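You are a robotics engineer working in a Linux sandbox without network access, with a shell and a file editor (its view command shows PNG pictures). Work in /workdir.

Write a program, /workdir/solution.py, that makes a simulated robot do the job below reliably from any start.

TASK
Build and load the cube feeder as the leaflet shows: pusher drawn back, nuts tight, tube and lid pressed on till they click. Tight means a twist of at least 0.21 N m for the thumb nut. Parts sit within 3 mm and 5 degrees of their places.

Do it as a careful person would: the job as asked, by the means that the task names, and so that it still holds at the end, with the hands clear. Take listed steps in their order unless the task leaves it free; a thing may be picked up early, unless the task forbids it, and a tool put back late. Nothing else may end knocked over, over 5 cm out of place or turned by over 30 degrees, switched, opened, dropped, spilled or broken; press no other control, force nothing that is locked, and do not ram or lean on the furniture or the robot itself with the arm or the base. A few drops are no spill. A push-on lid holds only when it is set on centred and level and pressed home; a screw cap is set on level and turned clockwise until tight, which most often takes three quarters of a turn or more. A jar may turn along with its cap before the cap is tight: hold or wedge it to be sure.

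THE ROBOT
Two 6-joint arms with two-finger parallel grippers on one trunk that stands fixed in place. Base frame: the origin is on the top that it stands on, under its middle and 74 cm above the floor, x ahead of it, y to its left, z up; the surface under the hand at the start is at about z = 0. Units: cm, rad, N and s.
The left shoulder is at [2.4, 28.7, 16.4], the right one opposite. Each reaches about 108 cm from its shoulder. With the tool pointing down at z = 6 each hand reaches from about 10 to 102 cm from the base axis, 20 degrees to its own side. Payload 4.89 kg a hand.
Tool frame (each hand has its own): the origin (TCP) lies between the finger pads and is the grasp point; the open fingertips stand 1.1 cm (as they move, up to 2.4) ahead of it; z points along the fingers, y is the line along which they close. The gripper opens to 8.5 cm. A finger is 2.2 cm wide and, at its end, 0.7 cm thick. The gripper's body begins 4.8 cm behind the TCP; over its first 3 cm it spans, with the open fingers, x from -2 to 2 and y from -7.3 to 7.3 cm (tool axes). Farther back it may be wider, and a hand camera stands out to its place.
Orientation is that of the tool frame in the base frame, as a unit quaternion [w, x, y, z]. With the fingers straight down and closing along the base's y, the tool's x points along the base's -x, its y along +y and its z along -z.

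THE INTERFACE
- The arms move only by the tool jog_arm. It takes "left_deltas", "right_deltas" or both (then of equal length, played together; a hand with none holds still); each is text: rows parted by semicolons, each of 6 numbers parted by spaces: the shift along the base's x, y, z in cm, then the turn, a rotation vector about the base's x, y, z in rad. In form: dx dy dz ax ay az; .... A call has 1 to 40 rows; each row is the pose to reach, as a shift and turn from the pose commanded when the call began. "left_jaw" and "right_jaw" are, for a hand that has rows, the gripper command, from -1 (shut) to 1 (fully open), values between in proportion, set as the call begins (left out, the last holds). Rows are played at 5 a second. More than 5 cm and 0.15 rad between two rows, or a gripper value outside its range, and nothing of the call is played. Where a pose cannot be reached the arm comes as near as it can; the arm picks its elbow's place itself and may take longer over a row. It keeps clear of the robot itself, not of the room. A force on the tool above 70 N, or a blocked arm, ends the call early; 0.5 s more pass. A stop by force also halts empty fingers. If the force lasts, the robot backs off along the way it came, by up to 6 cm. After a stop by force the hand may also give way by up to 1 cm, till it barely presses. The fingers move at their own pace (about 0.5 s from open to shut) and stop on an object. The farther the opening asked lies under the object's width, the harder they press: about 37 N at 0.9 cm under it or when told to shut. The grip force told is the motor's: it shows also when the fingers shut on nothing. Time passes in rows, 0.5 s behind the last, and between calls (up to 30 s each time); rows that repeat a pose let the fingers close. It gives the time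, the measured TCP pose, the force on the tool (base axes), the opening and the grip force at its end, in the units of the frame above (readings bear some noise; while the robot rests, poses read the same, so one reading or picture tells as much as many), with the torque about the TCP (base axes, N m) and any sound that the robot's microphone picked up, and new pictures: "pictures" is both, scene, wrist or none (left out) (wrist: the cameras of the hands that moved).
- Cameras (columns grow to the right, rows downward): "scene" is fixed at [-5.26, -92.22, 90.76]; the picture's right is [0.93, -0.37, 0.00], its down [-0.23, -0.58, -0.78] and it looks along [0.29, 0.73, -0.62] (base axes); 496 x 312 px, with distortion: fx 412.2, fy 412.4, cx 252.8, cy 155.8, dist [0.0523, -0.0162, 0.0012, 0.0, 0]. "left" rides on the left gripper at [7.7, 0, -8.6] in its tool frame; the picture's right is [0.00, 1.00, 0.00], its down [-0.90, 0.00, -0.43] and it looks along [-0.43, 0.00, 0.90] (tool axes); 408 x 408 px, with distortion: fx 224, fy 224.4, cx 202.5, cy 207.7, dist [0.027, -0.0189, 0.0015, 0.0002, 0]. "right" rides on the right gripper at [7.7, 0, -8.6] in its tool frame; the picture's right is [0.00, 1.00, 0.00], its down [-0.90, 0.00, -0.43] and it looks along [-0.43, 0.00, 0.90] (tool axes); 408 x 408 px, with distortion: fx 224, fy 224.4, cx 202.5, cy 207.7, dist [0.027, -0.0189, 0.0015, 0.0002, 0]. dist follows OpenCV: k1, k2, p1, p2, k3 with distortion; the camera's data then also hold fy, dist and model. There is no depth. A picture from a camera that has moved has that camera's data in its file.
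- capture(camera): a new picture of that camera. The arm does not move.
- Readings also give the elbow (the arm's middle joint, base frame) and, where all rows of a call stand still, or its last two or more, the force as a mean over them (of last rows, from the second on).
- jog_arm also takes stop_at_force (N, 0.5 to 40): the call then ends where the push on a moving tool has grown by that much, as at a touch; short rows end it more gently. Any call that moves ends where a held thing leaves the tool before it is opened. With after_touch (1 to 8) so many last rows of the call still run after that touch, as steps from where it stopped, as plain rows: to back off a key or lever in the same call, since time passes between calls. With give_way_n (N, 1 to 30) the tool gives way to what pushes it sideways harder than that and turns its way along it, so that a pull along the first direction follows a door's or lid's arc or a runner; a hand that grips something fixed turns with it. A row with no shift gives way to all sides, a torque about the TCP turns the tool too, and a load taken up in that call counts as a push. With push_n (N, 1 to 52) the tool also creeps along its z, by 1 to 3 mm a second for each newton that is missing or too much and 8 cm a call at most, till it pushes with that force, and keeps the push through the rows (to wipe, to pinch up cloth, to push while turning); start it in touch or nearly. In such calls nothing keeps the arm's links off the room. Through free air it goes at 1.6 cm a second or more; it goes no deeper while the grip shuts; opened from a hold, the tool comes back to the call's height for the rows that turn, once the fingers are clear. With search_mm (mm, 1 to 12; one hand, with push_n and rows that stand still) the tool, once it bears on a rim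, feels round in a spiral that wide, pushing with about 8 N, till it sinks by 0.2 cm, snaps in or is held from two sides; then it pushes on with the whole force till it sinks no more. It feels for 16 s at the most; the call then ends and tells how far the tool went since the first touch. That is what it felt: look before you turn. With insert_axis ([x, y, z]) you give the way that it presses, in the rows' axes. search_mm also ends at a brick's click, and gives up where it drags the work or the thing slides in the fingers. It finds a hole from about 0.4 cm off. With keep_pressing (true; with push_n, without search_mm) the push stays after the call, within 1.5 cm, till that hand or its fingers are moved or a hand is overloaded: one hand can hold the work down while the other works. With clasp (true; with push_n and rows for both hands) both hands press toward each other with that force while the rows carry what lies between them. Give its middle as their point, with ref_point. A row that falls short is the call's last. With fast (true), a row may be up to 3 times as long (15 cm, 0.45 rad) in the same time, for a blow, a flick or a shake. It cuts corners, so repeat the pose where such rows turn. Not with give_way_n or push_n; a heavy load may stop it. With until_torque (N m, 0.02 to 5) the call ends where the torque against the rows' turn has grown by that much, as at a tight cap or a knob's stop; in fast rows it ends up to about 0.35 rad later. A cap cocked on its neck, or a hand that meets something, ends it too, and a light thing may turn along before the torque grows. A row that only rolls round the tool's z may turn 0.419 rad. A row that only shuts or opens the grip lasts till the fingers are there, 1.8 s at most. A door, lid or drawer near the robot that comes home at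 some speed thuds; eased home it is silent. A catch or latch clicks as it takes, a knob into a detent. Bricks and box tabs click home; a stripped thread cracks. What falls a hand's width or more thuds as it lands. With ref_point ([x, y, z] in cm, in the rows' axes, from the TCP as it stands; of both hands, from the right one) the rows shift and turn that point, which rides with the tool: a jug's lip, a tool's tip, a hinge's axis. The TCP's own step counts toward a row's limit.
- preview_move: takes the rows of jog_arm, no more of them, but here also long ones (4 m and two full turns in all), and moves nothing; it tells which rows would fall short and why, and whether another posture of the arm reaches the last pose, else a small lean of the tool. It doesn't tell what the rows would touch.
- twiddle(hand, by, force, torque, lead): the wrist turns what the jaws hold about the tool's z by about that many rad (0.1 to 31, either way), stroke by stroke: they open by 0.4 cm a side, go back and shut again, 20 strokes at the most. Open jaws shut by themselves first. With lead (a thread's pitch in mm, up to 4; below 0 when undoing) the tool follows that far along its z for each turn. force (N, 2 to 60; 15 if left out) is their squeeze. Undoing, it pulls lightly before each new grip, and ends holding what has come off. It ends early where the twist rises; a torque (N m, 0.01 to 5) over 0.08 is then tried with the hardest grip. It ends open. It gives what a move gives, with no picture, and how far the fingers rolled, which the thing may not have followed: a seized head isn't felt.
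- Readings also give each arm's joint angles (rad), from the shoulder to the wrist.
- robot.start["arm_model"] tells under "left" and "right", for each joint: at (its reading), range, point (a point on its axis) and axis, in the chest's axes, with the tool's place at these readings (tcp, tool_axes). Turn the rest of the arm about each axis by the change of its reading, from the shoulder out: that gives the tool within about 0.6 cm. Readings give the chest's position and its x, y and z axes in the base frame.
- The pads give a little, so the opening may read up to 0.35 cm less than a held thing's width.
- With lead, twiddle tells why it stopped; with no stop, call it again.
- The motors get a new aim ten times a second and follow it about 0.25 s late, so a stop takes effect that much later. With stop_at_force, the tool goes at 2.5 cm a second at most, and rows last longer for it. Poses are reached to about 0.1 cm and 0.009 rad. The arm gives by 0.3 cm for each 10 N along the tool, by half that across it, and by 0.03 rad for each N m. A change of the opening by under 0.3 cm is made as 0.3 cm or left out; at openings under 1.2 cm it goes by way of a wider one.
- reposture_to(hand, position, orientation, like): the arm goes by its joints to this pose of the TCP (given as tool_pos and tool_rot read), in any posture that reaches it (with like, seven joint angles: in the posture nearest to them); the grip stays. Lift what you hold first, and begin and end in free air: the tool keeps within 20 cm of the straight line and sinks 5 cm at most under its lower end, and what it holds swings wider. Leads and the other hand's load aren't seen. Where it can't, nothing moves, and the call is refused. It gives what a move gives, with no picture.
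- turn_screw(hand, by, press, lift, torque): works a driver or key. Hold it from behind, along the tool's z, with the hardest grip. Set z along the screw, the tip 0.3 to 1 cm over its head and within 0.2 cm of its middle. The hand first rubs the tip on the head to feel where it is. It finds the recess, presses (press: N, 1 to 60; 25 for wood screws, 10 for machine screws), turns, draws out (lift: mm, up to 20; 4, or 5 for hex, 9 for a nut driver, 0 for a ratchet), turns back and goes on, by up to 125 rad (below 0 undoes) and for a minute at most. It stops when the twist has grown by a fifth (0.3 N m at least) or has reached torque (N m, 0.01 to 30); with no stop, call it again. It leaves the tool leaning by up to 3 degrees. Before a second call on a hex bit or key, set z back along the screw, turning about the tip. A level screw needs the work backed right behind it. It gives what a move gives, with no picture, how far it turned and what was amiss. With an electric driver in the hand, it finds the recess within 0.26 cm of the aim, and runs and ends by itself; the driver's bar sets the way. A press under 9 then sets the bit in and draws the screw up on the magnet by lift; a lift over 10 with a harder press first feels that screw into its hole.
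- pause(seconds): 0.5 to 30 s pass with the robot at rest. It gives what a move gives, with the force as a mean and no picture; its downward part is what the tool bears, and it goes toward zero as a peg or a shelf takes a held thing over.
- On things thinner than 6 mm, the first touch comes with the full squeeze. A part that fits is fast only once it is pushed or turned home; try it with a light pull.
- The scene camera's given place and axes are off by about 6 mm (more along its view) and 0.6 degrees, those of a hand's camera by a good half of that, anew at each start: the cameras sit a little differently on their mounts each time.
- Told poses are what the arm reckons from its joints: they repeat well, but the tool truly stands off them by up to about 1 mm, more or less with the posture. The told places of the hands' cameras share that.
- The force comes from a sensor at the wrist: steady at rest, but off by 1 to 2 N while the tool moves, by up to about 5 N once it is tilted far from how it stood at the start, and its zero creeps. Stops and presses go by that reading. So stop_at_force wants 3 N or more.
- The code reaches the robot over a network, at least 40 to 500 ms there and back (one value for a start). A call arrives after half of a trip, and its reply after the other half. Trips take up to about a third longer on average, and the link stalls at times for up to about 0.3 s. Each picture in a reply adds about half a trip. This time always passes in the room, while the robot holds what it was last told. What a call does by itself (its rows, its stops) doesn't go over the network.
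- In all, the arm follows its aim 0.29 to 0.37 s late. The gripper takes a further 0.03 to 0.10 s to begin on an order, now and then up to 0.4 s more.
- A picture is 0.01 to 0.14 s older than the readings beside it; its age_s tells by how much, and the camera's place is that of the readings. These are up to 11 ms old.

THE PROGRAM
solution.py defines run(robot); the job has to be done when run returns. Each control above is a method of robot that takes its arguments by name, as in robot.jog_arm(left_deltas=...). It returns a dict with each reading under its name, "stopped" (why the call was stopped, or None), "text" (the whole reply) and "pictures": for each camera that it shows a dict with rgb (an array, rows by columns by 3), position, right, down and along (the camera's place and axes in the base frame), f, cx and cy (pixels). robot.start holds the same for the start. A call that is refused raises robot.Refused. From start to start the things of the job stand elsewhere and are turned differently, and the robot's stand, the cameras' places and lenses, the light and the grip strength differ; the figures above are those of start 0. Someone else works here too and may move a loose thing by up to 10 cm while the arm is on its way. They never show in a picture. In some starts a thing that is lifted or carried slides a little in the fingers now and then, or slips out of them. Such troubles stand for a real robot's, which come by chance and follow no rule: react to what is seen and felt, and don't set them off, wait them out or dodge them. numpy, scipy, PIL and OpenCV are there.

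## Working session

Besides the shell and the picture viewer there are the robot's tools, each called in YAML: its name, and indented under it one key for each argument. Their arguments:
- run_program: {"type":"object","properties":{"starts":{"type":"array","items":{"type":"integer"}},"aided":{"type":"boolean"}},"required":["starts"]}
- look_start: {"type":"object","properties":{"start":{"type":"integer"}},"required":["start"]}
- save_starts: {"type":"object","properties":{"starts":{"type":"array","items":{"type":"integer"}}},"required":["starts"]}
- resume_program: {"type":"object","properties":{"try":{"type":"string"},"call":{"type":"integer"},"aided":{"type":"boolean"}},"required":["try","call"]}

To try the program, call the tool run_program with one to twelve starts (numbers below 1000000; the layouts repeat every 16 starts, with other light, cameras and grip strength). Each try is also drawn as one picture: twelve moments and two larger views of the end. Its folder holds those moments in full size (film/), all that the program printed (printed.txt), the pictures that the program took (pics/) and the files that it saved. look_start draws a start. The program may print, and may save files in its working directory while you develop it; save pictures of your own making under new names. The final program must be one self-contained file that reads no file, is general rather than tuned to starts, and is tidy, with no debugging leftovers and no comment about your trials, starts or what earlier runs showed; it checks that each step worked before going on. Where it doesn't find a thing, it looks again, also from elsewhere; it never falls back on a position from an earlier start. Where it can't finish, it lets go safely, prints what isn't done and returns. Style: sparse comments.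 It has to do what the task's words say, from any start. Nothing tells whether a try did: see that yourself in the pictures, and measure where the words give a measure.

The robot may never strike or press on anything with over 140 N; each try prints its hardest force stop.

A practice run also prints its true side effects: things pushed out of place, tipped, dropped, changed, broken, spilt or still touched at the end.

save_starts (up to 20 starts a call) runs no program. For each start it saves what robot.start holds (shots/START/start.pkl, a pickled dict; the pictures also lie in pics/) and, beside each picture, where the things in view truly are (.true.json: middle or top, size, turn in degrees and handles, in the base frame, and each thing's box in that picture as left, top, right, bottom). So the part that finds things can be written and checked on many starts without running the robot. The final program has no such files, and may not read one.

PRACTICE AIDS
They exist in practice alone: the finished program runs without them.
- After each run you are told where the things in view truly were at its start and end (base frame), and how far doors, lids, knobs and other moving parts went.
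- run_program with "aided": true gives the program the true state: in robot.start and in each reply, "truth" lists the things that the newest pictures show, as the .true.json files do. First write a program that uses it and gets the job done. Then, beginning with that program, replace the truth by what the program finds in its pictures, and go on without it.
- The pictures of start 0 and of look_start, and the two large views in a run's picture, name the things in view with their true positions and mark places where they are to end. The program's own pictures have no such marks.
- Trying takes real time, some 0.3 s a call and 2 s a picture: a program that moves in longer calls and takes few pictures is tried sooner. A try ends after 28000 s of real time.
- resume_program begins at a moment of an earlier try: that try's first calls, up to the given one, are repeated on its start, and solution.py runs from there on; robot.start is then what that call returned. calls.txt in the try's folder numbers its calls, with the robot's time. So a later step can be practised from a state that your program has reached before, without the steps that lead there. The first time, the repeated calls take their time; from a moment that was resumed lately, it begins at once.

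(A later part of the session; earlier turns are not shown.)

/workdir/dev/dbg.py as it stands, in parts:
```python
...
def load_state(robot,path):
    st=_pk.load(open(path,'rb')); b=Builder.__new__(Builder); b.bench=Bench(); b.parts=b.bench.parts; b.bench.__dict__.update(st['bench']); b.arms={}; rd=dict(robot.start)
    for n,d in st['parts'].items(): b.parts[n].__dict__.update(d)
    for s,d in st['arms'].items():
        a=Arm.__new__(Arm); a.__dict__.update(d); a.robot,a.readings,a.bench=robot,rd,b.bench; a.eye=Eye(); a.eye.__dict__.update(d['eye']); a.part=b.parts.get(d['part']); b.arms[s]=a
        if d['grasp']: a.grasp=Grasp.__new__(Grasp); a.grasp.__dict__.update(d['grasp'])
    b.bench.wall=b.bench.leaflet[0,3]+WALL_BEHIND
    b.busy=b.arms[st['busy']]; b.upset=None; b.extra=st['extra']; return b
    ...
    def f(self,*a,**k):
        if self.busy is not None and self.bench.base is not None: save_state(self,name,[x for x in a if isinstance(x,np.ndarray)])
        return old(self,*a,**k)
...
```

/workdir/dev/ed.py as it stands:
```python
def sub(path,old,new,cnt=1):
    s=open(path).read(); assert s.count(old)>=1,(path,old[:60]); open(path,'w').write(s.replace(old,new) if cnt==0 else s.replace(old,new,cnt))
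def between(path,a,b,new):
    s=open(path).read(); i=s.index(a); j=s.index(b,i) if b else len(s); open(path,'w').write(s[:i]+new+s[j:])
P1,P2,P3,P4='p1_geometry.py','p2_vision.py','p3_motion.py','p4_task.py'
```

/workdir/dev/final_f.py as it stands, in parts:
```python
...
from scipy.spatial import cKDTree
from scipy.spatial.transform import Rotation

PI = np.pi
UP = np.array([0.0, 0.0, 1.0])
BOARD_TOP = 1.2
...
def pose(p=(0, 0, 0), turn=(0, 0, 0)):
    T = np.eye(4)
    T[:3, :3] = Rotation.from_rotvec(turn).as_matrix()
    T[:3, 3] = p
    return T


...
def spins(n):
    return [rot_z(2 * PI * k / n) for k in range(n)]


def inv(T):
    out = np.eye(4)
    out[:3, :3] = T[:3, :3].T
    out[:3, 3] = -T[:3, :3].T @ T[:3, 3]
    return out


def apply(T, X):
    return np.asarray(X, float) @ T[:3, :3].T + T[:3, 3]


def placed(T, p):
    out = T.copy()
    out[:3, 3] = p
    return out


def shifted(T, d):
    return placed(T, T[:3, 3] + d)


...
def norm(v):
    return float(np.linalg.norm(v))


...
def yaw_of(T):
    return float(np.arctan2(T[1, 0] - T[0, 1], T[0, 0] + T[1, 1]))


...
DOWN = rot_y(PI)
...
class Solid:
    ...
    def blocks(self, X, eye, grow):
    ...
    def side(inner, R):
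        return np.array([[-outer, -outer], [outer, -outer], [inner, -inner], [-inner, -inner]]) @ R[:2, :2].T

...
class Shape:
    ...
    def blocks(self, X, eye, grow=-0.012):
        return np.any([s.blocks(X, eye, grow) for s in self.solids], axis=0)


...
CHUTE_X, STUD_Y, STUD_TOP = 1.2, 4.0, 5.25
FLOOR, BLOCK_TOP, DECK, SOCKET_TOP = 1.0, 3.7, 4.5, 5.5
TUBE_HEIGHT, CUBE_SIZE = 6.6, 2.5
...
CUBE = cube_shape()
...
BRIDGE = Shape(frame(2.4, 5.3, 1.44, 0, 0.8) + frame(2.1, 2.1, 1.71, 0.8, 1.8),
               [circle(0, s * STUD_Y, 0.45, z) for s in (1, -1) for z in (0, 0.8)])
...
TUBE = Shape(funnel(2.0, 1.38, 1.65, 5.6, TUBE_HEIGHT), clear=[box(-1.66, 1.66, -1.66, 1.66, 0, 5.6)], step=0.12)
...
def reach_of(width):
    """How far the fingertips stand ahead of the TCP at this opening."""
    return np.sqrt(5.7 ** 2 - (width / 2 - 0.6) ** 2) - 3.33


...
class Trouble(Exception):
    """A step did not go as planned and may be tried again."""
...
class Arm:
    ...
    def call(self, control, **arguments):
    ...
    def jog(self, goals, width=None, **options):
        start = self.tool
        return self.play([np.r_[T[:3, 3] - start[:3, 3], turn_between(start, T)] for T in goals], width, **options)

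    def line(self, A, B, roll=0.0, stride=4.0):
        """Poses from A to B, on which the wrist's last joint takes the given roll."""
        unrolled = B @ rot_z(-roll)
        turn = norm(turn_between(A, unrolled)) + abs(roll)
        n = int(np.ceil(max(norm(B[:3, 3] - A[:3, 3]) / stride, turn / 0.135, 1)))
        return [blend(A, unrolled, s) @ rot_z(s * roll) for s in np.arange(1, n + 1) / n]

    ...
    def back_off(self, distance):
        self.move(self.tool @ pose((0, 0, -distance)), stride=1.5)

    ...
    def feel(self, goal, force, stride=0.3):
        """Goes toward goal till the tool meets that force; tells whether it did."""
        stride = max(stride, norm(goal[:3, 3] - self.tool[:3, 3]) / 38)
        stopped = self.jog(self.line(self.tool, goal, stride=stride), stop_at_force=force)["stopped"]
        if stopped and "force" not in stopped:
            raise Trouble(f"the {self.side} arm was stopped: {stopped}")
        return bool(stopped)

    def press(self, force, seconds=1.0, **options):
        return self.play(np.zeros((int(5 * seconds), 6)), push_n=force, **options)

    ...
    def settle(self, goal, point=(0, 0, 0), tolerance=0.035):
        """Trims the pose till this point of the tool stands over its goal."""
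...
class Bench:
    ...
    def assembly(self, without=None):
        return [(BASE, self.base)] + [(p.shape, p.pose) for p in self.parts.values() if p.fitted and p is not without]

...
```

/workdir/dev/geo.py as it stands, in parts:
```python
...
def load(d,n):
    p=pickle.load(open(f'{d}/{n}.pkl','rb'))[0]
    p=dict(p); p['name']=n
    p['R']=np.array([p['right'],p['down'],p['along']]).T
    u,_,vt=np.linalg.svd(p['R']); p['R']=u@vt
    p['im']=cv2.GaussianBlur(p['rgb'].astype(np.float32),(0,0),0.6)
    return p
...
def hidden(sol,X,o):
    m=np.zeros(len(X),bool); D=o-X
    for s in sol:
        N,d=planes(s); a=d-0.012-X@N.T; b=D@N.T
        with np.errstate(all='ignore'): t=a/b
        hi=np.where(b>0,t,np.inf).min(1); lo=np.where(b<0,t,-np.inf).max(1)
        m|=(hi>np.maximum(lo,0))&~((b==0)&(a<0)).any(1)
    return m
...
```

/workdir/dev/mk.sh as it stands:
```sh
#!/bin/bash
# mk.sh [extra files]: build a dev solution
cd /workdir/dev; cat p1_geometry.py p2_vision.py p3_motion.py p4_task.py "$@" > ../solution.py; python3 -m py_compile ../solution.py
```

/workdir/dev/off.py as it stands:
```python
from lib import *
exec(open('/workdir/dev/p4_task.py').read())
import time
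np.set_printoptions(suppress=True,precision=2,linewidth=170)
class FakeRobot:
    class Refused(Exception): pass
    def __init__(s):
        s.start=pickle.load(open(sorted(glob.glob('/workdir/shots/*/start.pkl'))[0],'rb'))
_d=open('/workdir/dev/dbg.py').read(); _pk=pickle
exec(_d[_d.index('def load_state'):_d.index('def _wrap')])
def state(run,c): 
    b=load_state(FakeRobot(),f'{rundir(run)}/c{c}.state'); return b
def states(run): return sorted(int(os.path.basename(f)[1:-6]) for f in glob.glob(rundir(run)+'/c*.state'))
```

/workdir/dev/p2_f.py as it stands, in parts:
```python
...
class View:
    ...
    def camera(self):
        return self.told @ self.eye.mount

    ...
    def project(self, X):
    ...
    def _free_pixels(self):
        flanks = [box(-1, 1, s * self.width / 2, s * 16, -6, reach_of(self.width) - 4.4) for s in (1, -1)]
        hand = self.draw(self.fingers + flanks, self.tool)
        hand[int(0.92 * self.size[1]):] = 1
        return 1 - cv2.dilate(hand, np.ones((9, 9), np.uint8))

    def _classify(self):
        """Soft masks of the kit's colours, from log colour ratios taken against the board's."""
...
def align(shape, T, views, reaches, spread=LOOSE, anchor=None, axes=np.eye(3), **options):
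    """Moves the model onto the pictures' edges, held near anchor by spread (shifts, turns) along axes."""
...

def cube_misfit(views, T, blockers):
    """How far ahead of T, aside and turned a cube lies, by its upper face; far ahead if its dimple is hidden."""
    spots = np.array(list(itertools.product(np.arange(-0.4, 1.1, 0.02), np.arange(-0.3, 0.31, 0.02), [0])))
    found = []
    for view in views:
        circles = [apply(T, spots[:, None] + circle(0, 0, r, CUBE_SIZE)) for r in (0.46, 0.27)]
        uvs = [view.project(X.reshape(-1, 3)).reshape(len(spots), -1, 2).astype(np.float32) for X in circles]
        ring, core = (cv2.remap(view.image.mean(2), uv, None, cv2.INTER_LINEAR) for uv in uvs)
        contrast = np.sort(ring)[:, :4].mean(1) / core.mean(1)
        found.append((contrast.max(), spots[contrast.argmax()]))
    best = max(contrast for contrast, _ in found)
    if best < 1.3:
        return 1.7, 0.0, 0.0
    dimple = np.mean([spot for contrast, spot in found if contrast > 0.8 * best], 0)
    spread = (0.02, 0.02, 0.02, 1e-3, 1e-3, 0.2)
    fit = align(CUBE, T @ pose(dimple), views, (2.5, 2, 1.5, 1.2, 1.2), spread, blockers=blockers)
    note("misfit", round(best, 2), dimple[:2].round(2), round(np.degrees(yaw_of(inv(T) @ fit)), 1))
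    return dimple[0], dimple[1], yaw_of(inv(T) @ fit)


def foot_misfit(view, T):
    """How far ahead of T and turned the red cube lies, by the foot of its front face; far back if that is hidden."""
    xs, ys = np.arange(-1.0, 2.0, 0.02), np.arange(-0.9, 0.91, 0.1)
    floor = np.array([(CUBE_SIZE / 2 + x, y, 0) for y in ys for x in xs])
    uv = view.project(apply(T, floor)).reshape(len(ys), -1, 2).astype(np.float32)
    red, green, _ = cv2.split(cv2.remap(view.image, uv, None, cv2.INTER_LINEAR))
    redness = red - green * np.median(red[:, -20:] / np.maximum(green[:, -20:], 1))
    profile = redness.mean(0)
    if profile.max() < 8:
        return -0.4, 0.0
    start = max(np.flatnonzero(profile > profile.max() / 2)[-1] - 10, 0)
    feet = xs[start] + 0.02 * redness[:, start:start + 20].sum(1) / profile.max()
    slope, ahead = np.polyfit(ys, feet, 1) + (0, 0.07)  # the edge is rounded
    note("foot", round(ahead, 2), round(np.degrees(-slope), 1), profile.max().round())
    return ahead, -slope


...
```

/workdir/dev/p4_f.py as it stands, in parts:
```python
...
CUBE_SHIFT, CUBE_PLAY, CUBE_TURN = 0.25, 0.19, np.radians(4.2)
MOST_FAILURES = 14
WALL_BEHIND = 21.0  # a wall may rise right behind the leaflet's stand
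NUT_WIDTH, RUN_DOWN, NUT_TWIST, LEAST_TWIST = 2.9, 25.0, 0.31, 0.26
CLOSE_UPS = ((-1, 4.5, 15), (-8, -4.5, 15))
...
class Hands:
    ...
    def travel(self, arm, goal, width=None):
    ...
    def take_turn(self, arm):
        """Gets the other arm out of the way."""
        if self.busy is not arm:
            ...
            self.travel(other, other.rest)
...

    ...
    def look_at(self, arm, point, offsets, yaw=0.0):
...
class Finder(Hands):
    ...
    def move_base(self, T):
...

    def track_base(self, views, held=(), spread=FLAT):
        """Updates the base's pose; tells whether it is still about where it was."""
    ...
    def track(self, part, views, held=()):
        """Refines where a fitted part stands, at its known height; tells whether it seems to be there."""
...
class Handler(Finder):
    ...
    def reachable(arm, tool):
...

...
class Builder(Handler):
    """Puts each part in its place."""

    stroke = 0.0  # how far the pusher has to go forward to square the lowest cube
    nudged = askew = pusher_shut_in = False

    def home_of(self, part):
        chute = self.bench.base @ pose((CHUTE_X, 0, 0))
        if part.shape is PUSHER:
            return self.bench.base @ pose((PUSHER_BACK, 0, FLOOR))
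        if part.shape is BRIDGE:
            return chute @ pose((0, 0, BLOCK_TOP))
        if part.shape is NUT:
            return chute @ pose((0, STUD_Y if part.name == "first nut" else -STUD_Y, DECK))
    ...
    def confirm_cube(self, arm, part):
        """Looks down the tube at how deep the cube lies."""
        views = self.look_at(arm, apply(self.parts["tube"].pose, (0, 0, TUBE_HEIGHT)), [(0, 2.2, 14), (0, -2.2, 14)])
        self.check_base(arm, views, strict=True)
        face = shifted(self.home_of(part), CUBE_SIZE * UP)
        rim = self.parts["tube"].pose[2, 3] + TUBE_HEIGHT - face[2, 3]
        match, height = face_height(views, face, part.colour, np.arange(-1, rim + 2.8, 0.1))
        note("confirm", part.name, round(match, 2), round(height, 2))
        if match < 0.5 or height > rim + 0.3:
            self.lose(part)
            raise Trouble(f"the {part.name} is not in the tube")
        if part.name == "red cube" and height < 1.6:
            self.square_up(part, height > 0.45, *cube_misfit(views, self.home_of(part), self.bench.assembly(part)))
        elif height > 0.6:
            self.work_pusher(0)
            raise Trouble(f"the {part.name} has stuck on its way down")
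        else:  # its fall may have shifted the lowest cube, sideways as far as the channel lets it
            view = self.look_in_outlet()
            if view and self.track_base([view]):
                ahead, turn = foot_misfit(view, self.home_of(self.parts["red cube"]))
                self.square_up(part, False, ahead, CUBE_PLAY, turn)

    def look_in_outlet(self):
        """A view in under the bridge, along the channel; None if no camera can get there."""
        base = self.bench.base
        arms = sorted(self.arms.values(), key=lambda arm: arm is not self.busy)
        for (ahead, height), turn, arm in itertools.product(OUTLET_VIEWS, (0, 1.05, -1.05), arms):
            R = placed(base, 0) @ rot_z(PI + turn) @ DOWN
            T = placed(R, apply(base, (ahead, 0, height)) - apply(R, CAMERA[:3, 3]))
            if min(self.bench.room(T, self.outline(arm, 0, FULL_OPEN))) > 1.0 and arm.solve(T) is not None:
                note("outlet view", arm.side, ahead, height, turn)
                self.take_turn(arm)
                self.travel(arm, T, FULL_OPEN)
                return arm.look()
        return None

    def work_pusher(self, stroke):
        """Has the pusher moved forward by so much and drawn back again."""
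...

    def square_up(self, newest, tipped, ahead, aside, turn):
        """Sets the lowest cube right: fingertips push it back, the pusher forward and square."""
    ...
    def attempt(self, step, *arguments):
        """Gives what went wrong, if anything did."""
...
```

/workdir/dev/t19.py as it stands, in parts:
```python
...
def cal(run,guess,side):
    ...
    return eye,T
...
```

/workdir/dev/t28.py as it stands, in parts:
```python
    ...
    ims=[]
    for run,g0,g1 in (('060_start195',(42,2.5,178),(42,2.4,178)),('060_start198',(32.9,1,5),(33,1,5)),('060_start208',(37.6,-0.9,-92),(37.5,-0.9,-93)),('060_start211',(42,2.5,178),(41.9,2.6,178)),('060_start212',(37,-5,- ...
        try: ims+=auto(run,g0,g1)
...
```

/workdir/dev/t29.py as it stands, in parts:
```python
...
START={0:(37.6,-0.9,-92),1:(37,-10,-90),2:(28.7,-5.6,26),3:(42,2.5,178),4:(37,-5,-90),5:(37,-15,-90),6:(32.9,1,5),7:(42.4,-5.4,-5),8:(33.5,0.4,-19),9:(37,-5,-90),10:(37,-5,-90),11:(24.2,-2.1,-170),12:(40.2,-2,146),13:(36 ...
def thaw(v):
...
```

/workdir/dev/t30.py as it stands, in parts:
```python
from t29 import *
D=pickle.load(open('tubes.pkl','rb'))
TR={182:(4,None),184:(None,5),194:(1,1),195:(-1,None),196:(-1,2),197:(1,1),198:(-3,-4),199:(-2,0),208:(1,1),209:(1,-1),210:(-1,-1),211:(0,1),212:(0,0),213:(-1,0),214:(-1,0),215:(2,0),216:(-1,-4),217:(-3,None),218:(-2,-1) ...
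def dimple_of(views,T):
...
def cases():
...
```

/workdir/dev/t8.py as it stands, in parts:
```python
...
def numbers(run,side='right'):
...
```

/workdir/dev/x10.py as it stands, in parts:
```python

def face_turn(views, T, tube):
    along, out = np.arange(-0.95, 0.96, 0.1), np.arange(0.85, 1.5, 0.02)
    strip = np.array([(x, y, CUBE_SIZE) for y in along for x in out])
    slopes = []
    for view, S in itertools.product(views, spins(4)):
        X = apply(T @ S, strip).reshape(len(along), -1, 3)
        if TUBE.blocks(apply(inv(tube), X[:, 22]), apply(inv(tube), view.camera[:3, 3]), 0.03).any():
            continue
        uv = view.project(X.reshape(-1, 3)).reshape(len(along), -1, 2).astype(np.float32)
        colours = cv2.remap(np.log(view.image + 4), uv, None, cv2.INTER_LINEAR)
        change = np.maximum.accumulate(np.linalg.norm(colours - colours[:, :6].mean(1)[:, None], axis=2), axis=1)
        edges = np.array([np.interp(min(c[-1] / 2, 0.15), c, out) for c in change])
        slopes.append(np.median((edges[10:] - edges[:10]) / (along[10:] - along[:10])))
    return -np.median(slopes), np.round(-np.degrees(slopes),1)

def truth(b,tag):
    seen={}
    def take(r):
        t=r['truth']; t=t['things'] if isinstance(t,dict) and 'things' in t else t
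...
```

resume_program:
  try: "057_start176"
  call: 309
  aided: true

```text
start 176: the program ran to its end; ended at 780 s after 88 calls; force stops 0; side effects: none; picture: runs/062_start176/film.png
truly, at the start (base frame, cm): feeder base middle [37.6, -0.9, 3.8], turned -92.0 degrees; pusher middle [35.8, 15.8, 3.7], turned 96.0 degrees; bridge plate middle [26.9, 4.2, 2.1], turned -175.0 degrees; test cube middle [53.2, -26.0, 1.3], turned 178.0 degrees; test cube middle [45.4, -21.3, 2.5], turned 41.0 degrees; test cube middle [24.8, -16.1, 2.5], turned 78.0 degrees; thumb nut middle [27.5, 15.7, 2.0], turned -2.0 degrees; thumb nut middle [26.8, 22.3, 2.0], turned 45.0 degrees; cube tube middle [48.9, -3.5, 4.5], turned -125.0 degrees; tube lid middle [30.5, -26.4, 2.5], turned -29.0 degrees; feeder leaflet middle [63.1, 2.7, 13.3], turned -90.0 degrees; blue plug middle [54.2, 37.7, 0.7], turned -15.0 degrees; blue plug middle [50.8, 37.7, 0.7], turned -176.0 degrees; green plug middle [47.2, 37.7, 0.7], turned -5.0 degrees; feeder kit board middle [37.6, -0.9, 0.6], turned -92.0 degrees; green plug middle [43.8, 37.7, 0.7], turned -64.0 degrees
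truly, at the end (base frame, cm): feeder base middle [37.5, -0.9, 3.8], turned -93.0 degrees; pusher middle [37.7, 3.0, 4.7], turned -93.0 degrees; bridge plate middle [37.4, -2.1, 5.8], turned -93.0 degrees; test cube middle [37.4, -2.3, 3.5], turned 52.0 degrees; test cube middle [37.4, -2.1, 6.0], turned -2.0 degrees; test cube middle [37.5, -2.2, 8.4], turned 86.0 degrees; thumb nut middle [33.5, -2.0, 6.4], turned -77.0 degrees; thumb nut middle [41.5, -2.3, 6.4], turned 13.0 degrees; cube tube middle [37.4, -2.1, 9.0], turned -93.0 degrees; tube lid middle [30.5, -26.4, 2.5], turned -29.0 degrees; feeder kit board middle [37.6, -1.0, 0.6], turned -92.0 degrees; feeder leaflet middle [63.1, 2.7, 13.3], turned -90.0 degrees; white plug middle [40.2, 37.7, 0.7], turned -5.0 degrees; white plug middle [36.8, 37.7, 0.7], turned -64.0 degrees; green plug middle [43.8, 37.7, 0.7], turned -64.0 degrees; white lead middle [38.5, 49.4, 0.2]
green cube
dropped base [37.5, -0.9, 3.8] -93.0 | foot 0.07 -0.1 | [('tube', 3, [0.0, -0.0], 0, 0), ('cube', 1, [0.1, -0.1], -24, 90), ('cube', 2, [-0.1, -0.0], 0, 0), ('cube', 3, [-0.0, 0.1], 0, 0)]
rub 1 0.4 0 base [37.5, -0.9, 3.8] -93.0 | foot 0.11 -1.3 | [('tube', 3, [0.0, -0.0], 0, 0), ('cube', 1, [0.1, -0.1], -28, 90), ('cube', 2, [-0.1, -0.0], -1, 0), ('cube', 3, [-0.0, 0.1], 0, 0)]
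rub 1 0 5 base [37.5, -0.9, 3.8] -93.0 | foot 0.1 -0.1 | [('tube', 3, [0.0, -0.0], 0, 0), ('cube', 1, [0.2, -0.1], -44, 90), ('cube', 2, [-0.1, -0.0], 0, 0), ('cube', 3, [-0.0, 0.1], 1, 0)]
rub -1 0.4 0 base [37.5, -0.9, 3.8] -93.0 | foot 0.13 -1.5 | [('tube', 3, [0.0, -0.0], 0, 0), ('cube', 1, [0.2, -0.1], 1, 90), ('cube', 2, [-0.1, -0.1], 0, 0), ('cube', 3, [0.0, -0.1], 1, 0)]
rub 1 0 -5 base [37.5, -0.9, 3.8] -93.0 | foot 0.12 -0.8 | [('tube', 3, [0.0, -0.0], 0, 0), ('cube', 1, [0.2, -0.1], 23, 90), ('cube', 2, [-0.1, -0.1], -2, 0), ('cube', 3, [0.0, -0.1], -3, 0)]
rub 1 0.4 3 base [37.5, -0.9, 3.8] -93.0 | foot 0.12 -1.3 | [('tube', 3, [0.0, -0.0], 0, 0), ('cube', 1, [0.2, -0.0], -35, 90), ('cube', 2, [0.0, -0.0], 1, 0), ('cube', 3, [0.1, 0.1], -1, 0)]
```

```bash
cd /workdir/dev; grep "measured\|touch\|pressed\|rubbed\|>" ../runs/062_start176/log.txt | cut -c1-150
```

```text
[c1 v-1 638s]    > jog_arm  {'head pan, tilt': [0.171, 1.004]} [37.39 -2.09 16.59] [ 0.4 -0.1  0.1]
[c2 v-1 640s]    > jog_arm  {'head pan, tilt': [0.171, 1.004]} [37.4  -2.11 14.9 ] [0.4 0.1 0.3]
[c3 v-1 642s]    > jog_arm  {'head pan, tilt': [0.171, 1.004]} [37.4  -2.11 14.9 ] [0.2 0.1 0.4]
[c4 v-1 644s]    > jog_arm  {'head pan, tilt': [0.171, 1.004]} [37.4  -2.11 14.9 ] [0.5 0.5 0.2]
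[c5 v-1 645s]    > jog_arm  {'head pan, tilt': [0.171, 1.004]} [37.4  -2.11 14.9 ] [ 0.8  0.5 -0.1]
[c6 v-1 646s]    > jog_arm  {'head pan, tilt': [0.171, 1.004]} [37.36 -2.12 18.9 ] [ 0.8  0.4 -0.4]
[c8 v-1 649s]    > jog_arm  {'head pan, tilt': [0.171, 1.004]} [45.04 -2.1  14.74] [0.4 0.1 0.5]
[c9 v0 649s]   measured (0, 0, 11) -0.08 0.06 -0.1 [ 0.7 -1.   0.7 -2.3]
[c10 v0 651s]    > jog_arm  {'head pan, tilt': [0.171, 1.004]} [45.14 -1.98 11.69] [-0.2  0.1 -0.1]
[c11 v1 651s]   measured (0, 0, 8) -0.08 0.02 -0.2 [-0.5  0.   1.6 -0.6]
[c12 v1 655s]    > jog_arm  {'head pan, tilt': [0.171, 1.004]} [37.12 -9.18 10.52] [ 0.8 -0.2  0.8]
[c14 v2 658s]    > jog_arm  {'head pan, tilt': [0.171, 1.004]} [39.77 -2.11 15.77] [0.4 0.1 0.1]
[c15 v2 659s]    > jog_arm  {'head pan, tilt': [0.171, 1.004]} [39.77 -2.15 14.87] [0.4 0.6 0.2]
[c16 v2 663s]    > jog_arm  {'head pan, tilt': [0.171, 1.004]} [39.72 -2.13 11.92] [0.2 0.1 1.1]
[c16 v2 663s] touch True [-0.04 -0.    0.03] [0.2 0.1 1.1] 4.0
[c17 v2 664s]    > jog_arm  {'head pan, tilt': [0.171, 1.004]} [39.72 -2.13 11.91] [0.7 0.7 2.8]
[c17 v2 664s] pressed [-0.04 -0.    0.02] [0.7 0.7 2.8]
[c18 v2 666s]    > jog_arm  {'head pan, tilt': [0.171, 1.004]} [40.09 -2.17 11.9 ] [-1.5 -0.1  3. ]
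[c18 v2 666s] rubbed [ 0.33 -0.04  0.01] [-1.5 -0.1  3. ] -0.3
[c19 v2 667s]    > jog_arm  {'head pan, tilt': [0.171, 1.004]} [40.18 -2.14 15.62] [ 0.6  0.6 -0.8]
[c21 v2 671s]    > jog_arm  {'head pan, tilt': [0.171, 1.004]} [45.01 -2.08 14.72] [ 0.6  0.2 -0.4]
[c22 v3 671s]   measured (0, 0, 11) -0.02 0.08 -0.9 [-1.1 -0.8  1.3 -2. ]
[c23 v3 673s]    > jog_arm  {'head pan, tilt': [0.171, 1.004]} [45.07 -1.96 11.64] [0.4 0.3 0. ]
[c24 v4 673s]   measured (0, 0, 8) -0.02 0.08 -1.7 [-1.9 -0.6 -1.6 -1.8]
[c25 v4 678s]    > jog_arm  {'head pan, tilt': [0.171, 1.004]} [37.1  -9.12 10.59] [ 0.3  0.2 -0.2]
[c27 v5 681s]    > jog_arm  {'head pan, tilt': [0.171, 1.004]} [39.97 -2.17 15.7 ] [0.6 0.6 0.4]
[c28 v5 682s]    > jog_arm  {'head pan, tilt': [0.171, 1.004]} [39.97 -2.18 14.92] [0.3 0.2 0.7]
[c29 v5 686s]    > jog_arm  {'head pan, tilt': [0.171, 1.004]} [39.96 -2.17 11.93] [0.4 0.1 1.5]
[c29 v5 686s] touch True [-0.02  0.01  0.04] [0.4 0.1 1.5] 4.0
[c30 v5 687s]    > jog_arm  {'head pan, tilt': [0.171, 1.004]} [39.96 -2.17 11.92] [0.6 0.1 3.2]
[c30 v5 687s] pressed [-0.02  0.01  0.03] [0.6 0.1 3.2]
[c31 v5 689s]    > jog_arm  {'head pan, tilt': [0.171, 1.004]} [39.98 -1.94 11.9 ] [-0.4  0.9  2.8]
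[c31 v5 689s] rubbed [0.   0.24 0.01] [-0.4  0.9  2.8] 5.1
[c32 v5 690s]    > jog_arm  {'head pan, tilt': [0.171, 1.004]} [39.97 -1.97 15.57] [ 0.2  0.1 -0.4]
[c34 v5 694s]    > jog_arm  {'head pan, tilt': [0.171, 1.004]} [45.1  -2.04 14.72] [ 0.3  0.6 -0.1]
[c35 v6 694s]   measured (0, 0, 11) -0.04 0.04 0.3 [ 1.6  0.6  0.1 -1.6]
[c36 v6 696s]    > jog_arm  {'head pan, tilt': [0.171, 1.004]} [45.1  -2.04 11.67] [0.3 0.4 0.5]
[c37 v7 696s]   measured (0, 0, 8) 0.0 0.02 -0.1 [ 0.6  1.8 -0.9 -0.8]
[c38 v7 701s]    > jog_arm  {'head pan, tilt': [0.171, 1.004]} [37.05 -9.15 10.55] [0.5 0.1 0.3]
[c40 v8 704s]    > jog_arm  {'head pan, tilt': [0.171, 1.004]} [40.17 -2.1  15.76] [0.7 0.4 0.2]
[c41 v8 705s]    > jog_arm  {'head pan, tilt': [0.171, 1.004]} [40.19 -2.2  14.84] [0.3 0.3 0.4]
[c42 v8 706s]    > jog_arm  {'head pan, tilt': [0.171, 1.004]} [40.2  -2.2  14.87] [0.  0.2 0.4]
[c43 v8 707s]    > jog_arm  {'head pan, tilt': [0.171, 1.004]} [40.18 -2.1  14.87] [ 0.2 -0.2  0.6]
[c44 v8 708s]    > jog_arm  {'head pan, tilt': [0.171, 1.004]} [40.12 -2.21 14.99] [0.  0.5 0.2]
[c45 v8 709s]    > jog_arm  {'head pan, tilt': [0.171, 1.004]} [40.11 -2.19 14.85] [ 0.4  0.3 -0.1]
[c46 v8 712s]    > jog_arm  {'head pan, tilt': [0.171, 1.004]} [40.17 -2.09 11.93] [-0.2 -0.3  1. ]
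[c46 v8 712s] touch True [0.01 0.07 0.04] [-0.2 -0.3  1. ] 4.03
[c47 v8 714s]    > jog_arm  {'head pan, tilt': [0.171, 1.004]} [40.17 -2.08 11.91] [ 0.1 -0.1  2.7]
[c47 v8 714s] pressed [0.01 0.08 0.02] [ 0.1 -0.1  2.7]
[c48 v8 715s]    > jog_arm  {'head pan, tilt': [0.171, 1.004]} [39.82 -2.15 11.91] [1.3 0.5 2.6]
[c48 v8 715s] rubbed [-0.34  0.01  0.02] [1.3 0.5 2.6] -0.3
[c49 v8 717s]    > jog_arm  {'head pan, tilt': [0.171, 1.004]} [39.74 -2.13 15.58] [ 0.1  0.1 -1.1]
[c51 v8 721s]    > jog_arm  {'head pan, tilt': [0.171, 1.004]} [45.09 -1.98 14.71] [0.2 0.6 0.1]
[c52 v9 721s]   measured (0, 0, 11) 0.04 -0.1 0.0 [-0.2  0.2 -1.4  1. ]
[c53 v9 723s]    > jog_arm  {'head pan, tilt': [0.171, 1.004]} [45.09 -1.99 11.69] [0.6 0.2 0.8]
[c54 v10 723s]   measured (0, 0, 8) 0.0 -0.14 -0.3 [-1.   0.7  0.3 -1. ]
[c55 v10 728s]    > jog_arm  {'head pan, tilt': [0.171, 1.004]} [37.1  -9.13 10.57] [-0.3  0.1  0.4]
[c57 v11 731s]    > jog_arm  {'head pan, tilt': [0.171, 1.004]} [39.95 -2.13 15.7 ] [-0.1  0.5  0.2]
[c58 v11 732s]    > jog_arm  {'head pan, tilt': [0.171, 1.004]} [39.93 -2.18 14.91] [0.2 0.9 0.2]
[c59 v11 733s]    > jog_arm  {'head pan, tilt': [0.171, 1.004]} [40.06 -2.14 14.87] [ 0.  -0.1  0.5]
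[c60 v11 734s]    > jog_arm  {'head pan, tilt': [0.171, 1.004]} [40.06 -2.14 14.88] [0.  0.4 0.7]
[c61 v11 734s]    > jog_arm  {'head pan, tilt': [0.171, 1.004]} [39.93 -2.16 14.87] [-0.1  0.4  0.1]
[c62 v11 735s]    > jog_arm  {'head pan, tilt': [0.171, 1.004]} [39.94 -2.16 14.86] [0.1 0.2 0. ]
[c63 v11 739s]    > jog_arm  {'head pan, tilt': [0.171, 1.004]} [40.03 -2.13 11.94] [0.2 0.1 1.2]
[c63 v11 739s] touch True [0.04 0.02 0.05] [0.2 0.1 1.2] 4.0
[c64 v11 740s]    > jog_arm  {'head pan, tilt': [0.171, 1.004]} [40.03 -2.13 11.93] [0.  0.  2.7]
[c64 v11 740s] pressed [0.04 0.02 0.04] [0.  0.  2.7]
[c65 v11 742s]    > jog_arm  {'head pan, tilt': [0.171, 1.004]} [40.02 -2.37 11.92] [-0.4  0.7  3. ]
[c65 v11 742s] rubbed [ 0.03 -0.22  0.03] [-0.4  0.7  3. ] -4.7
[c66 v11 744s]    > jog_arm  {'head pan, tilt': [0.171, 1.004]} [39.99 -2.38 15.6 ] [ 0.4  0.2 -0.9]
[c68 v11 747s]    > jog_arm  {'head pan, tilt': [0.171, 1.004]} [45.09 -1.99 14.65] [-0.4  0.1 -0.1]
[c69 v12 747s]   measured (0, 0, 11) 0.06 -0.12 -3.3 [-4.4 -3.3 -0.9 -3.3]
[c70 v12 750s]    > jog_arm  {'head pan, tilt': [0.171, 1.004]} [45.12 -1.99 11.72] [-0.6  0.1  0.6]
[c71 v13 750s]   measured (0, 0, 8) 0.04 -0.14 -3.3 [-3.8 -2.8 -0.5 -4.6]
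[c72 v13 754s]    > jog_arm  {'head pan, tilt': [0.171, 1.004]} [37.11 -9.16 10.58] [-0.1  0.   0.3]
[c74 v14 757s]    > jog_arm  {'head pan, tilt': [0.171, 1.004]} [39.78 -2.1  15.7 ] [0.2 0.1 0.4]
[c75 v14 758s]    > jog_arm  {'head pan, tilt': [0.171, 1.004]} [39.81 -2.2  14.9 ] [ 0.2 -0.2  0.7]
[c76 v14 759s]    > jog_arm  {'head pan, tilt': [0.171, 1.004]} [39.69 -2.11 14.93] [0.3 0.5 0.2]
[c77 v14 760s]    > jog_arm  {'head pan, tilt': [0.171, 1.004]} [39.78 -2.09 14.82] [-0.1  0.1  0.6]
[c78 v14 763s]    > jog_arm  {'head pan, tilt': [0.171, 1.004]} [39.74 -2.1  11.95] [0.1 0.1 1.4]
[c78 v14 763s] touch True [-0.02  0.02  0.06] [0.1 0.1 1.4] 4.0
[c79 v14 765s]    > jog_arm  {'head pan, tilt': [0.171, 1.004]} [39.74 -2.09 11.94] [ 0.1 -0.3  2.9]
[c79 v14 765s] pressed [-0.02  0.03  0.05] [ 0.1 -0.3  2.9]
[c80 v14 767s]    > jog_arm  {'head pan, tilt': [0.171, 1.004]} [40.15 -1.98 11.92] [-2.   0.2  2.7]
[c80 v14 767s] rubbed [0.39 0.14 0.03] [-2.   0.2  2.7] 3.0
[c81 v14 768s]    > jog_arm  {'head pan, tilt': [0.171, 1.004]} [40.13 -2.03 15.56] [ 0.3 -0.1 -0.7]
[c83 v14 772s]    > jog_arm  {'head pan, tilt': [0.171, 1.004]} [45.05 -2.   14.72] [0.2 0.5 0.3]
[c84 v15 772s]   measured (0, 0, 11) 0.06 0.08 -1.7 [-1.7 -1.6 -1.5 -4.6]
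[c85 v15 774s]    > jog_arm  {'head pan, tilt': [0.171, 1.004]} [45.11 -2.   11.65] [0.  0.4 0.4]
[c86 v16 774s]   measured (0, 0, 8) 0.1 0.08 -0.2 [-0.2 -0.2 -0.1 -1.5]
[c87 v16 779s]    > jog_arm  {'head pan, tilt': [0.171, 1.004]} [37.08 -9.06 10.61] [ 0.6 -0.4  1.1]
```

```bash
cd /workdir/dev; cat > t32.py <<'EOF'
from t30 import *
TR[184]=(None,-5)
along, out = np.arange(-0.95, 0.96, 0.1), np.arange(0.85, 1.5, 0.02)
strip = np.array([(x, y, CUBE_SIZE) for y in along for x in out])
def strips(views,T,tube):
    res=[]
    for view, S in itertools.product(views, spins(4)):
        X = apply(T @ S, strip).reshape(len(along), -1, 3)
        if TUBE.blocks(apply(inv(tube), X[:, 22]), apply(inv(tube), view.camera[:3, 3]), 0.03).any(): continue
        uv = view.project(X.reshape(-1, 3)).reshape(len(along), -1, 2).astype(np.float32)
        res.append(cv2.remap(np.log(view.image + 4), uv, None, cv2.INTER_LINEAR))
    return res
C=[]
for s,k,B,vs,t in cases():
    T=B@pose((CHUTE_X,0,FLOOR+2.5*k)); d=dimple_of(vs,T)
    C.append((s,k,t,strips(vs,T@pose(d),B@pose((CHUTE_X,0,DECK)))))
def edges(c,lim,chroma):
    d=c-c[:,:6].mean(1)[:,None]
    if chroma<1: d=d-(1-chroma)*d.mean(2,keepdims=True)
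    ch=np.maximum.accumulate(np.linalg.norm(d,axis=2),axis=1)
    return np.array([np.interp(min(x[-1]/2,lim),x,out) for x in ch])
def est(S,lim,chroma,how):
    E=np.array([edges(c,lim,chroma) for c in S])
    sl=(E[:,10:]-E[:,:10])
    if how=='med': return -np.degrees(np.median(np.median(sl,1)))
    if how=='all': return -np.degrees(np.median(sl))
    if how=='mean': return -np.degrees(np.mean(np.clip(sl,-0.15,0.15)))
    if how=='trim': return -np.degrees(np.mean(np.sort(sl.ravel())[sl.size//4:-sl.size//4]))
for chroma in (1,0.5,0.2,0):
  for lim in (0.06,0.1,0.15,0.22):
    row=[]
    for how in ('med','mean','trim'):
        for kk in (2,1):
            a=np.array([(est(S,lim,chroma,how),t) for s,k,t,S in C if k==kk and t is not None])
            g=(a[:,0]@a[:,1])/(a[:,1]@a[:,1]); row.append(f'{how}{kk} g{g:.2f} e{np.std(a[:,0]/g-a[:,1]):.2f}')
    print(chroma,lim,' | '.join(row))
EOF
python3 t32.py
```

```text
1 0.06 med2 g0.35 e1.78 | med1 g0.82 e0.83 | mean2 g0.37 e1.04 | mean1 g0.80 e0.92 | trim2 g0.35 e1.33 | trim1 g0.82 e0.85
1 0.1 med2 g0.61 e0.95 | med1 g0.86 e0.75 | mean2 g0.57 e0.76 | mean1 g0.85 e0.86 | trim2 g0.57 e0.78 | trim1 g0.86 e0.78
1 0.15 med2 g0.62 e0.80 | med1 g0.87 e0.74 | mean2 g0.65 e0.68 | mean1 g0.86 e0.84 | trim2 g0.69 e0.64 | trim1 g0.87 e0.76
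1 0.22 med2 g0.75 e0.88 | med1 g0.88 e0.83 | mean2 g0.69 e0.83 | mean1 g0.88 e0.87 | trim2 g0.77 e0.69 | trim1 g0.87 e0.83
0.5 0.06 med2 g0.67 e0.86 | med1 g0.92 e0.71 | mean2 g0.64 e0.63 | mean1 g0.90 e0.84 | trim2 g0.65 e0.67 | trim1 g0.91 e0.78
0.5 0.1 med2 g0.75 e0.60 | med1 g0.90 e0.80 | mean2 g0.73 e0.65 | mean1 g0.90 e0.83 | trim2 g0.79 e0.54 | trim1 g0.89 e0.80
0.5 0.15 med2 g0.86 e0.51 | med1 g0.91 e0.87 | mean2 g0.78 e0.69 | mean1 g0.94 e0.85 | trim2 g0.84 e0.48 | trim1 g0.91 e0.84
0.5 0.22 med2 g0.77 e0.71 | med1 g0.93 e0.85 | mean2 g0.63 e1.17 | mean1 g0.97 e0.80 | trim2 g0.73 e0.82 | trim1 g0.93 e0.79
0.2 0.06 med2 g0.92 e0.52 | med1 g0.96 e0.89 | mean2 g0.92 e0.49 | mean1 g0.95 e0.87 | trim2 g0.93 e0.47 | trim1 g0.94 e0.76
0.2 0.1 med2 g0.94 e0.57 | med1 g0.94 e0.85 | mean2 g0.92 e0.70 | mean1 g1.00 e0.88 | trim2 g0.93 e0.43 | trim1 g0.94 e0.77
0.2 0.15 med2 g0.81 e0.51 | med1 g0.91 e0.87 | mean2 g0.85 e0.81 | mean1 g0.99 e0.89 | trim2 g0.86 e0.51 | trim1 g0.88 e0.87
0.2 0.22 med2 g0.66 e0.81 | med1 g0.85 e0.90 | mean2 g0.66 e1.24 | mean1 g0.94 e0.90 | trim2 g0.68 e0.70 | trim1 g0.84 e0.85
0 0.06 med2 g1.12 e0.49 | med1 g0.87 e1.10 | mean2 g1.09 e0.61 | mean1 g0.87 e1.04 | trim2 g1.09 e0.47 | trim1 g0.89 e0.84
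0 0.1 med2 g1.07 e0.60 | med1 g0.84 e0.96 | mean2 g0.96 e0.72 | mean1 g0.92 e0.94 | trim2 g1.04 e0.51 | trim1 g0.85 e0.80
0 0.15 med2 g1.02 e0.48 | med1 g0.63 e1.28 | mean2 g0.97 e0.69 | mean1 g0.82 e1.08 | trim2 g0.97 e0.49 | trim1 g0.71 e1.03
0 0.22 med2 g0.96 e0.57 | med1 g0.62 e1.23 | mean2 g0.86 e0.72 | mean1 g0.76 e1.13 | trim2 g0.85 e0.46 | trim1 g0.65 e1.13
```

```bash
cd /workdir/dev; python3 - <<'EOF'
from ed import *
sub(P2,'''def cube_misfit(views, T, blockers):''','''def face_turn(views, T, tube):
    """How far a cube at T in the tube is turned, by where the hue of its upper face ends on each side."""
    along, out = np.arange(-0.95, 0.96, 0.1), np.arange(0.85, 1.5, 0.02)
    strip, slopes = np.array([[(x, y, CUBE_SIZE) for x in out] for y in along]), []
    for view, S in itertools.product(views, spins(4)):
        X = apply(T @ S, strip)
        if TUBE.blocks(apply(inv(tube), X[:, 22]), apply(inv(tube), view.camera[:3, 3]), 0.03).any():
            continue
        uv = view.project(X.reshape(-1, 3)).reshape(len(along), -1, 2).astype(np.float32)
        logs = cv2.remap(np.log(view.image + 4), uv, None, cv2.INTER_LINEAR)
        hue = logs - 0.8 * logs.mean(2, keepdims=True)
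        change = np.maximum.accumulate(np.linalg.norm(hue - hue[:, :6].mean(1, keepdims=True), axis=2), axis=1)
        edge = np.array([np.interp(min(line[-1] / 2, 0.08), line, out) for line in change])
        slopes += list((edge[10:] - edge[:10]) / (along[10:] - along[:10]))
    return -trim_mean(slopes, 0.25) if slopes else 0.0


def cube_misfit(views, T, blockers):''')
sub(P1,'from scipy.spatial.transform import Rotation\n','from scipy.spatial.transform import Rotation\nfrom scipy.stats import trim_mean\n')
EOF
cat > t33.py <<'EOF'
from t30 import *
note=lambda *a:None
import off,lib
for run,res,outs in D:
    s=int(run.split('start')[1]); row=[]
    for k,m,B,vs in res:
        if k: continue
        for v in vs:
            thaw(v); v.free=v._free_pixels(); v.plate=np.zeros_like(v.free); v.eye.tint=None; v.masks=v._classify()
        T=B@pose((CHUTE_X,0,FLOOR)); a,sd,t=cube_misfit(vs,T,assembly(B))
        row.append((round(a,2),round(sd,2),round(np.degrees(t),1),round(np.degrees(face_turn(vs,T@pose((a,sd,0)),B@pose((CHUTE_X,0,DECK)))),1)))
        for v in vs:
            for key in ('image','free','plate','masks','gradients'): v.__dict__.pop(key,None)
    B,v=outs[0]; f=foot_misfit(thaw(v),B@pose((CHUTE_X,0,FLOOR)))
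    print(s,[tuple(map(float,r)) for r in row],'end foot',round(f[0],2),round(np.degrees(f[1]),1))
EOF
python3 t33.py | grep -v '^misfit\|^foot'
```

```text
182 [(0.08, 0.16, 3.6, 2.2)] end foot 0.1 1.5
183 [(0.21, -0.14, 0.7, 1.0), (0.04, -0.12, 1.8, 0.7)] end foot 0.04 0.3
184 [(-0.06, -0.01, -0.5, -0.6)] end foot -0.01 0.1
185 [(-0.1, -0.07, 3.6, 1.3)] end foot 0.04 -0.1
186 [(0.06, 0.11, -0.7, -0.5)] end foot 0.02 -0.1
187 [(0.01, -0.07, -1.5, -1.8)] end foot -0.04 -0.6
188 [(0.09, 0.07, 1.5, 0.2)] end foot 0.08 0.6
189 [(-0.12, 0.1, 0.6, -0.6)] end foot -0.09 -0.1
190 [(0.38, 0.0, -7.5, -6.4), (0.13, 0.02, -9.9, -4.8), (0.2, 0.04, -1.5, -3.8)] end foot 0.11 0.4
191 [(-0.03, -0.1, -0.7, -0.7)] end foot 0.02 0.4
192 [(-0.2, 0.09, 4.9, 2.8), (0.07, 0.08, -0.2, 0.4)] end foot 0.02 0.2
193 [(0.0, -0.06, 2.4, 2.0)] end foot -0.08 0.8
194 [(-0.02, -0.15, 0.7, 0.5)] end foot 0.09 0.9
195 [(-0.07, -0.2, -1.1, -1.3), (0.12, -0.2, -1.9, -1.0)] end foot 0.06 1.1
196 [(-0.06, 0.01, 0.9, 1.3)] end foot 0.02 0.0
197 [(-0.03, 0.03, 1.0, 0.4)] end foot 0.02 1.6
198 [(-0.05, -0.04, -1.4, -1.5)] end foot -0.09 -1.5
199 [(-0.09, -0.03, 4.4, 3.2), (0.16, -0.03, 1.0, 0.2)] end foot 0.09 -0.6
208 [(0.1, 0.19, -0.4, 0.5)] end foot -0.14 -0.4
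209 [(0.07, -0.09, -1.2, -2.3)] end foot 0.06 -1.2
210 [(0.07, -0.04, -0.4, -0.8)] end foot 0.13 -0.4
211 [(0.14, -0.11, -2.7, -2.7)] end foot 0.07 -0.6
212 [(-0.07, 0.06, 1.0, 0.1)] end foot -0.06 -0.8
213 [(0.25, -0.09, 0.3, 0.5), (0.09, -0.08, 0.2, 0.5)] end foot 0.11 -1.7
214 [(-0.2, -0.09, -7.1, -6.2), (0.08, -0.11, -0.4, -0.5)] end foot 0.06 0.5
215 [(0.07, -0.09, 2.7, 0.5)] end foot -0.03 0.2
216 [(0.17, -0.07, 3.1, 3.0)] end foot 0.15 2.0
217 [(0.05, -0.19, 0.5, 0.3)] end foot 0.11 0.2
218 [(0.1, -0.02, -0.0, -0.7)] end foot 0.13 0.8
219 [(-0.18, 0.03, 1.4, 1.2)] end foot -0.07 0.7
220 [(0.0, 0.01, -0.6, -1.0)] end foot -0.1 0.6
221 [(-0.2, 0.04, 0.8, -0.3)] end foot -0.05 -0.2
222 [(0.0, 0.02, -3.4, -0.1)] end foot 0.0 0.6
223 [(-0.02, 0.09, -0.3, -0.8)] end foot -0.05 -0.7
224 [(-0.08, 0.13, 3.3, 2.3)] end foot -0.07 1.2
225 [(0.04, 0.03, -0.5, -2.0)] end foot 0.05 -2.4
```

```bash
cd /workdir/dev; python3 - <<'EOF'
from ed import *
between(P2,'def cube_misfit(views, T, blockers):','    spots = np.array(list(itertools.product(np.arange(-0.4, 1.1','''def cube_misfit(views, T, tube):
    """How far ahead of T, aside and turned a cube lies, by its upper face; far ahead if its dimple is hidden."""
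''')
between(P2,'    spread = (0.02, 0.02, 0.02, 1e-3, 1e-3, 0.2)\n    fit = align(CUBE','\n\ndef foot_misfit','''    return dimple[0], dimple[1], face_turn(views, T @ pose(dimple), tube)
''')
between(P4,'''        if part.name == "red cube" and height < 1.6:''','    def look_in_outlet','''        ahead, aside, turn = cube_misfit(views, self.home_of(part), self.parts["tube"].pose)
        note("misfit", round(ahead, 2), round(aside, 2), round(np.degrees(turn), 1))
        if part.name == "red cube" and height < 1.6:
            self.square_up(part, height > 0.45, ahead, aside, turn)
        elif height > 0.6:
            self.work_pusher(0)
            raise Trouble(f"the {part.name} has stuck on its way down")
        else:
            self.check_outlet(part)
            self.stack_turned |= abs(turn) > RUB_TURN
            if self.stack_turned and part.name == "green cube" and self.rubs < 3 and self.rub_square(part):
                raise Trouble("a cube lay turned in the tube")

    def check_outlet(self, newest):
        """A cube's fall may have shifted the lowest one, sideways as far as the channel lets it."""
        view = self.look_in_outlet()
        if view and self.track_base([view]):
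            ahead, turn = foot_misfit(view, self.home_of(self.parts["red cube"]))
            self.square_up(newest, False, ahead, CUBE_PLAY, turn)

    def rub_square(self, top):
        """Rubs the upper cubes against the tube's two side walls with one fingertip, which squares them."""
        tube, width = self.parts["tube"].pose, 4.0
        face = placed(tube, (*tube[:2, 3], self.home_of(top)[2, 3] + CUBE_SIZE))
        tools = [face @ S @ DOWN @ pose((0, -width / 2 - 0.7, -reach_of(width))) for S in spins(2)]
        arms = sorted(self.arms.values(), key=lambda arm: arm is not self.busy)
        for arm, tool in itertools.product(arms, sorted(tools, key=lambda T: abs(yaw_of(T @ DOWN)))):
            if self.reachable(arm, tool):
                break
        else:
            return False
        self.rubs += 1
        self.take_turn(arm)
        self.travel(arm, shifted(tool, 3.8 * UP), width)
        arm.settle(shifted(tool, 3 * UP), tolerance=0.06)
        if arm.feel(shifted(tool, -0.4 * UP), 3, 0.25) and arm.tool[2, 3] < tool[2, 3] + 0.3:
            arm.press(3.5, 0.6)
            arm.jog([shifted(arm.tool, y * tube[:3, 1]) for y in RUB_PATH], push_n=3.5)
            self.stack_turned = False
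        note("rubbed", (arm.tool[:3, 3] - tool[:3, 3]).round(2), arm.force)
        self.travel(arm, shifted(arm.tool, 3.8 * UP))
        return True

''')
sub(P4,'        self.travel(arm, shifted(arm.tool, 3.8 * UP))\n        return True','        arm.back_off(3.8)\n        return True')
sub(P4,'MOST_FAILURES = 14\n','RUB_TURN, RUB_PATH = np.radians(3.3), (0.2, 0.4, 0.4, 0.2, 0, -0.2, -0.4, -0.4)\nMOST_FAILURES = 14\n')
sub(P4,'    nudged = askew = pusher_shut_in = False\n','    rubs = 0\n    nudged = askew = pusher_shut_in = stack_turned = False\n')
EOF
cat > t34.py <<'EOF'
from t29 import *
D={r:(res,outs) for r,res,outs in pickle.load(open('tubes.pkl','rb'))}
LEAF={6:(58,0),8:(63.3,1.2),9:(62.5,-5.6),11:(58.2,-5.1),0:(63.1,2.7)}
O={}
for run in ('058_start182','058_start184','060_start198','061_start216','061_start217','061_start219'):
    L=int(run.split('start')[1])%16; g0=START[L]; eyes={}
    for side in ('left','right'): eyes[side],_=cal(run,pose((*g0[:2],BOARD_TOP),(0,0,np.radians(g0[2]))),side)
    k,m,B,vs=D[run][0][-1]
    pics=sorted((n,s) for s in ('left','right') for n in numbers(run,s) if n>0)
    i=[n for n,_ in pics].index(vs[0].n)
    caps=[l.split() for l in open(f'/workdir/runs/{run}/calls.txt') if l.strip().endswith('capture')]
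    assert len(caps)==len(pics),(len(caps),len(pics))
    c,t=int(caps[i][0]),float(caps[i][1])
    O[t]=dict(B=B,eyes={s:e.__dict__ for s,e in eyes.items()},side=pics[i][1],leaf=np.subtract(LEAF[L],LEAF[0]))
    print(run,c,t,pics[i])
pickle.dump(O,open('res.pkl','wb'))
EOF
python3 t34.py | grep -v ^cal
cat > x11.py <<'EOF'

_note=note
def note(*w):
    if w[0]!='   >': _note(*w)
    if w[0] in('misfit','rubbed','foot','TROUBLE'): print(*w)
def truth(b,tag):
    seen={}
    for cam in ('scene',b.busy.side):
        t=b.busy.call('capture',camera=cam)['truth']; t=t['things'] if isinstance(t,dict) and 'things' in t else t
        if isinstance(t,dict): t=sum((v['things'] if isinstance(v,dict) else v for v in t.values()),[])
        for x in t:
            if x['name'] in('test cube','feeder base','cube tube'): seen[(x['name'],round(x['centre'][2]/2.5-0.4))]=x
    B=seen[('feeder base',1)]; Bi=inv(pose(B['centre'],(0,0,np.radians(B['yaw']))))
    print(tag,B['centre'][:2],[(k[0][-4:],k[1],(apply(Bi,x['centre'])[:2]-(1.2,0)).round(1).tolist(),round((x['yaw']-B['yaw']+45)%90-45)) for k,x in sorted(seen.items()) if k[0]!='feeder base'])
def run(robot):
    O=_pk.load(open('/workdir/dev/res.pkl','rb')); o=O[min(O,key=lambda t:abs(t-robot.start['time']))]
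    b=load_state(robot,'/workdir/runs/057_start176/c314.state'); b.move_base(o['B'])
    for s in b.arms: b.arms[s].eye.__dict__.update(o['eyes'][s])
    b.bench.leaflet=shifted(b.bench.leaflet,(*o['leaf'],0)); b.bench.wall+=o['leaf'][0]; b.bench.clutter[:]=0
    b.busy=b.arms[o['side']]; b.parts['lid'].pose=None; g=b.parts['green cube']
    for p in b.parts.values():
        if p.fitted and p.shape in(BRIDGE,TUBE): p.pose=b.home_of(p)
    v=b.look_at(b.busy,apply(b.parts['tube'].pose,(0,0,TUBE_HEIGHT)),CLOSE_UPS); b.track_base(v); b.track(b.parts['tube'],v)
    b.stack_turned=True
    for k in range(3):
        if k==1: b.stack_turned=True
        r=b.attempt(b.fit,g); truth(b,'now')
EOF
./mk.sh dbg.py x11.py
```

```text
058_start182 346 666.8 (388, 'right')
058_start184 350 854.2 (396, 'right')
060_start198 310 649.2 (354, 'right')
061_start216 345 723.7 (390, 'right')
061_start217 301 736.9 (345, 'right')
061_start219 340 736.0 (384, 'right')
```

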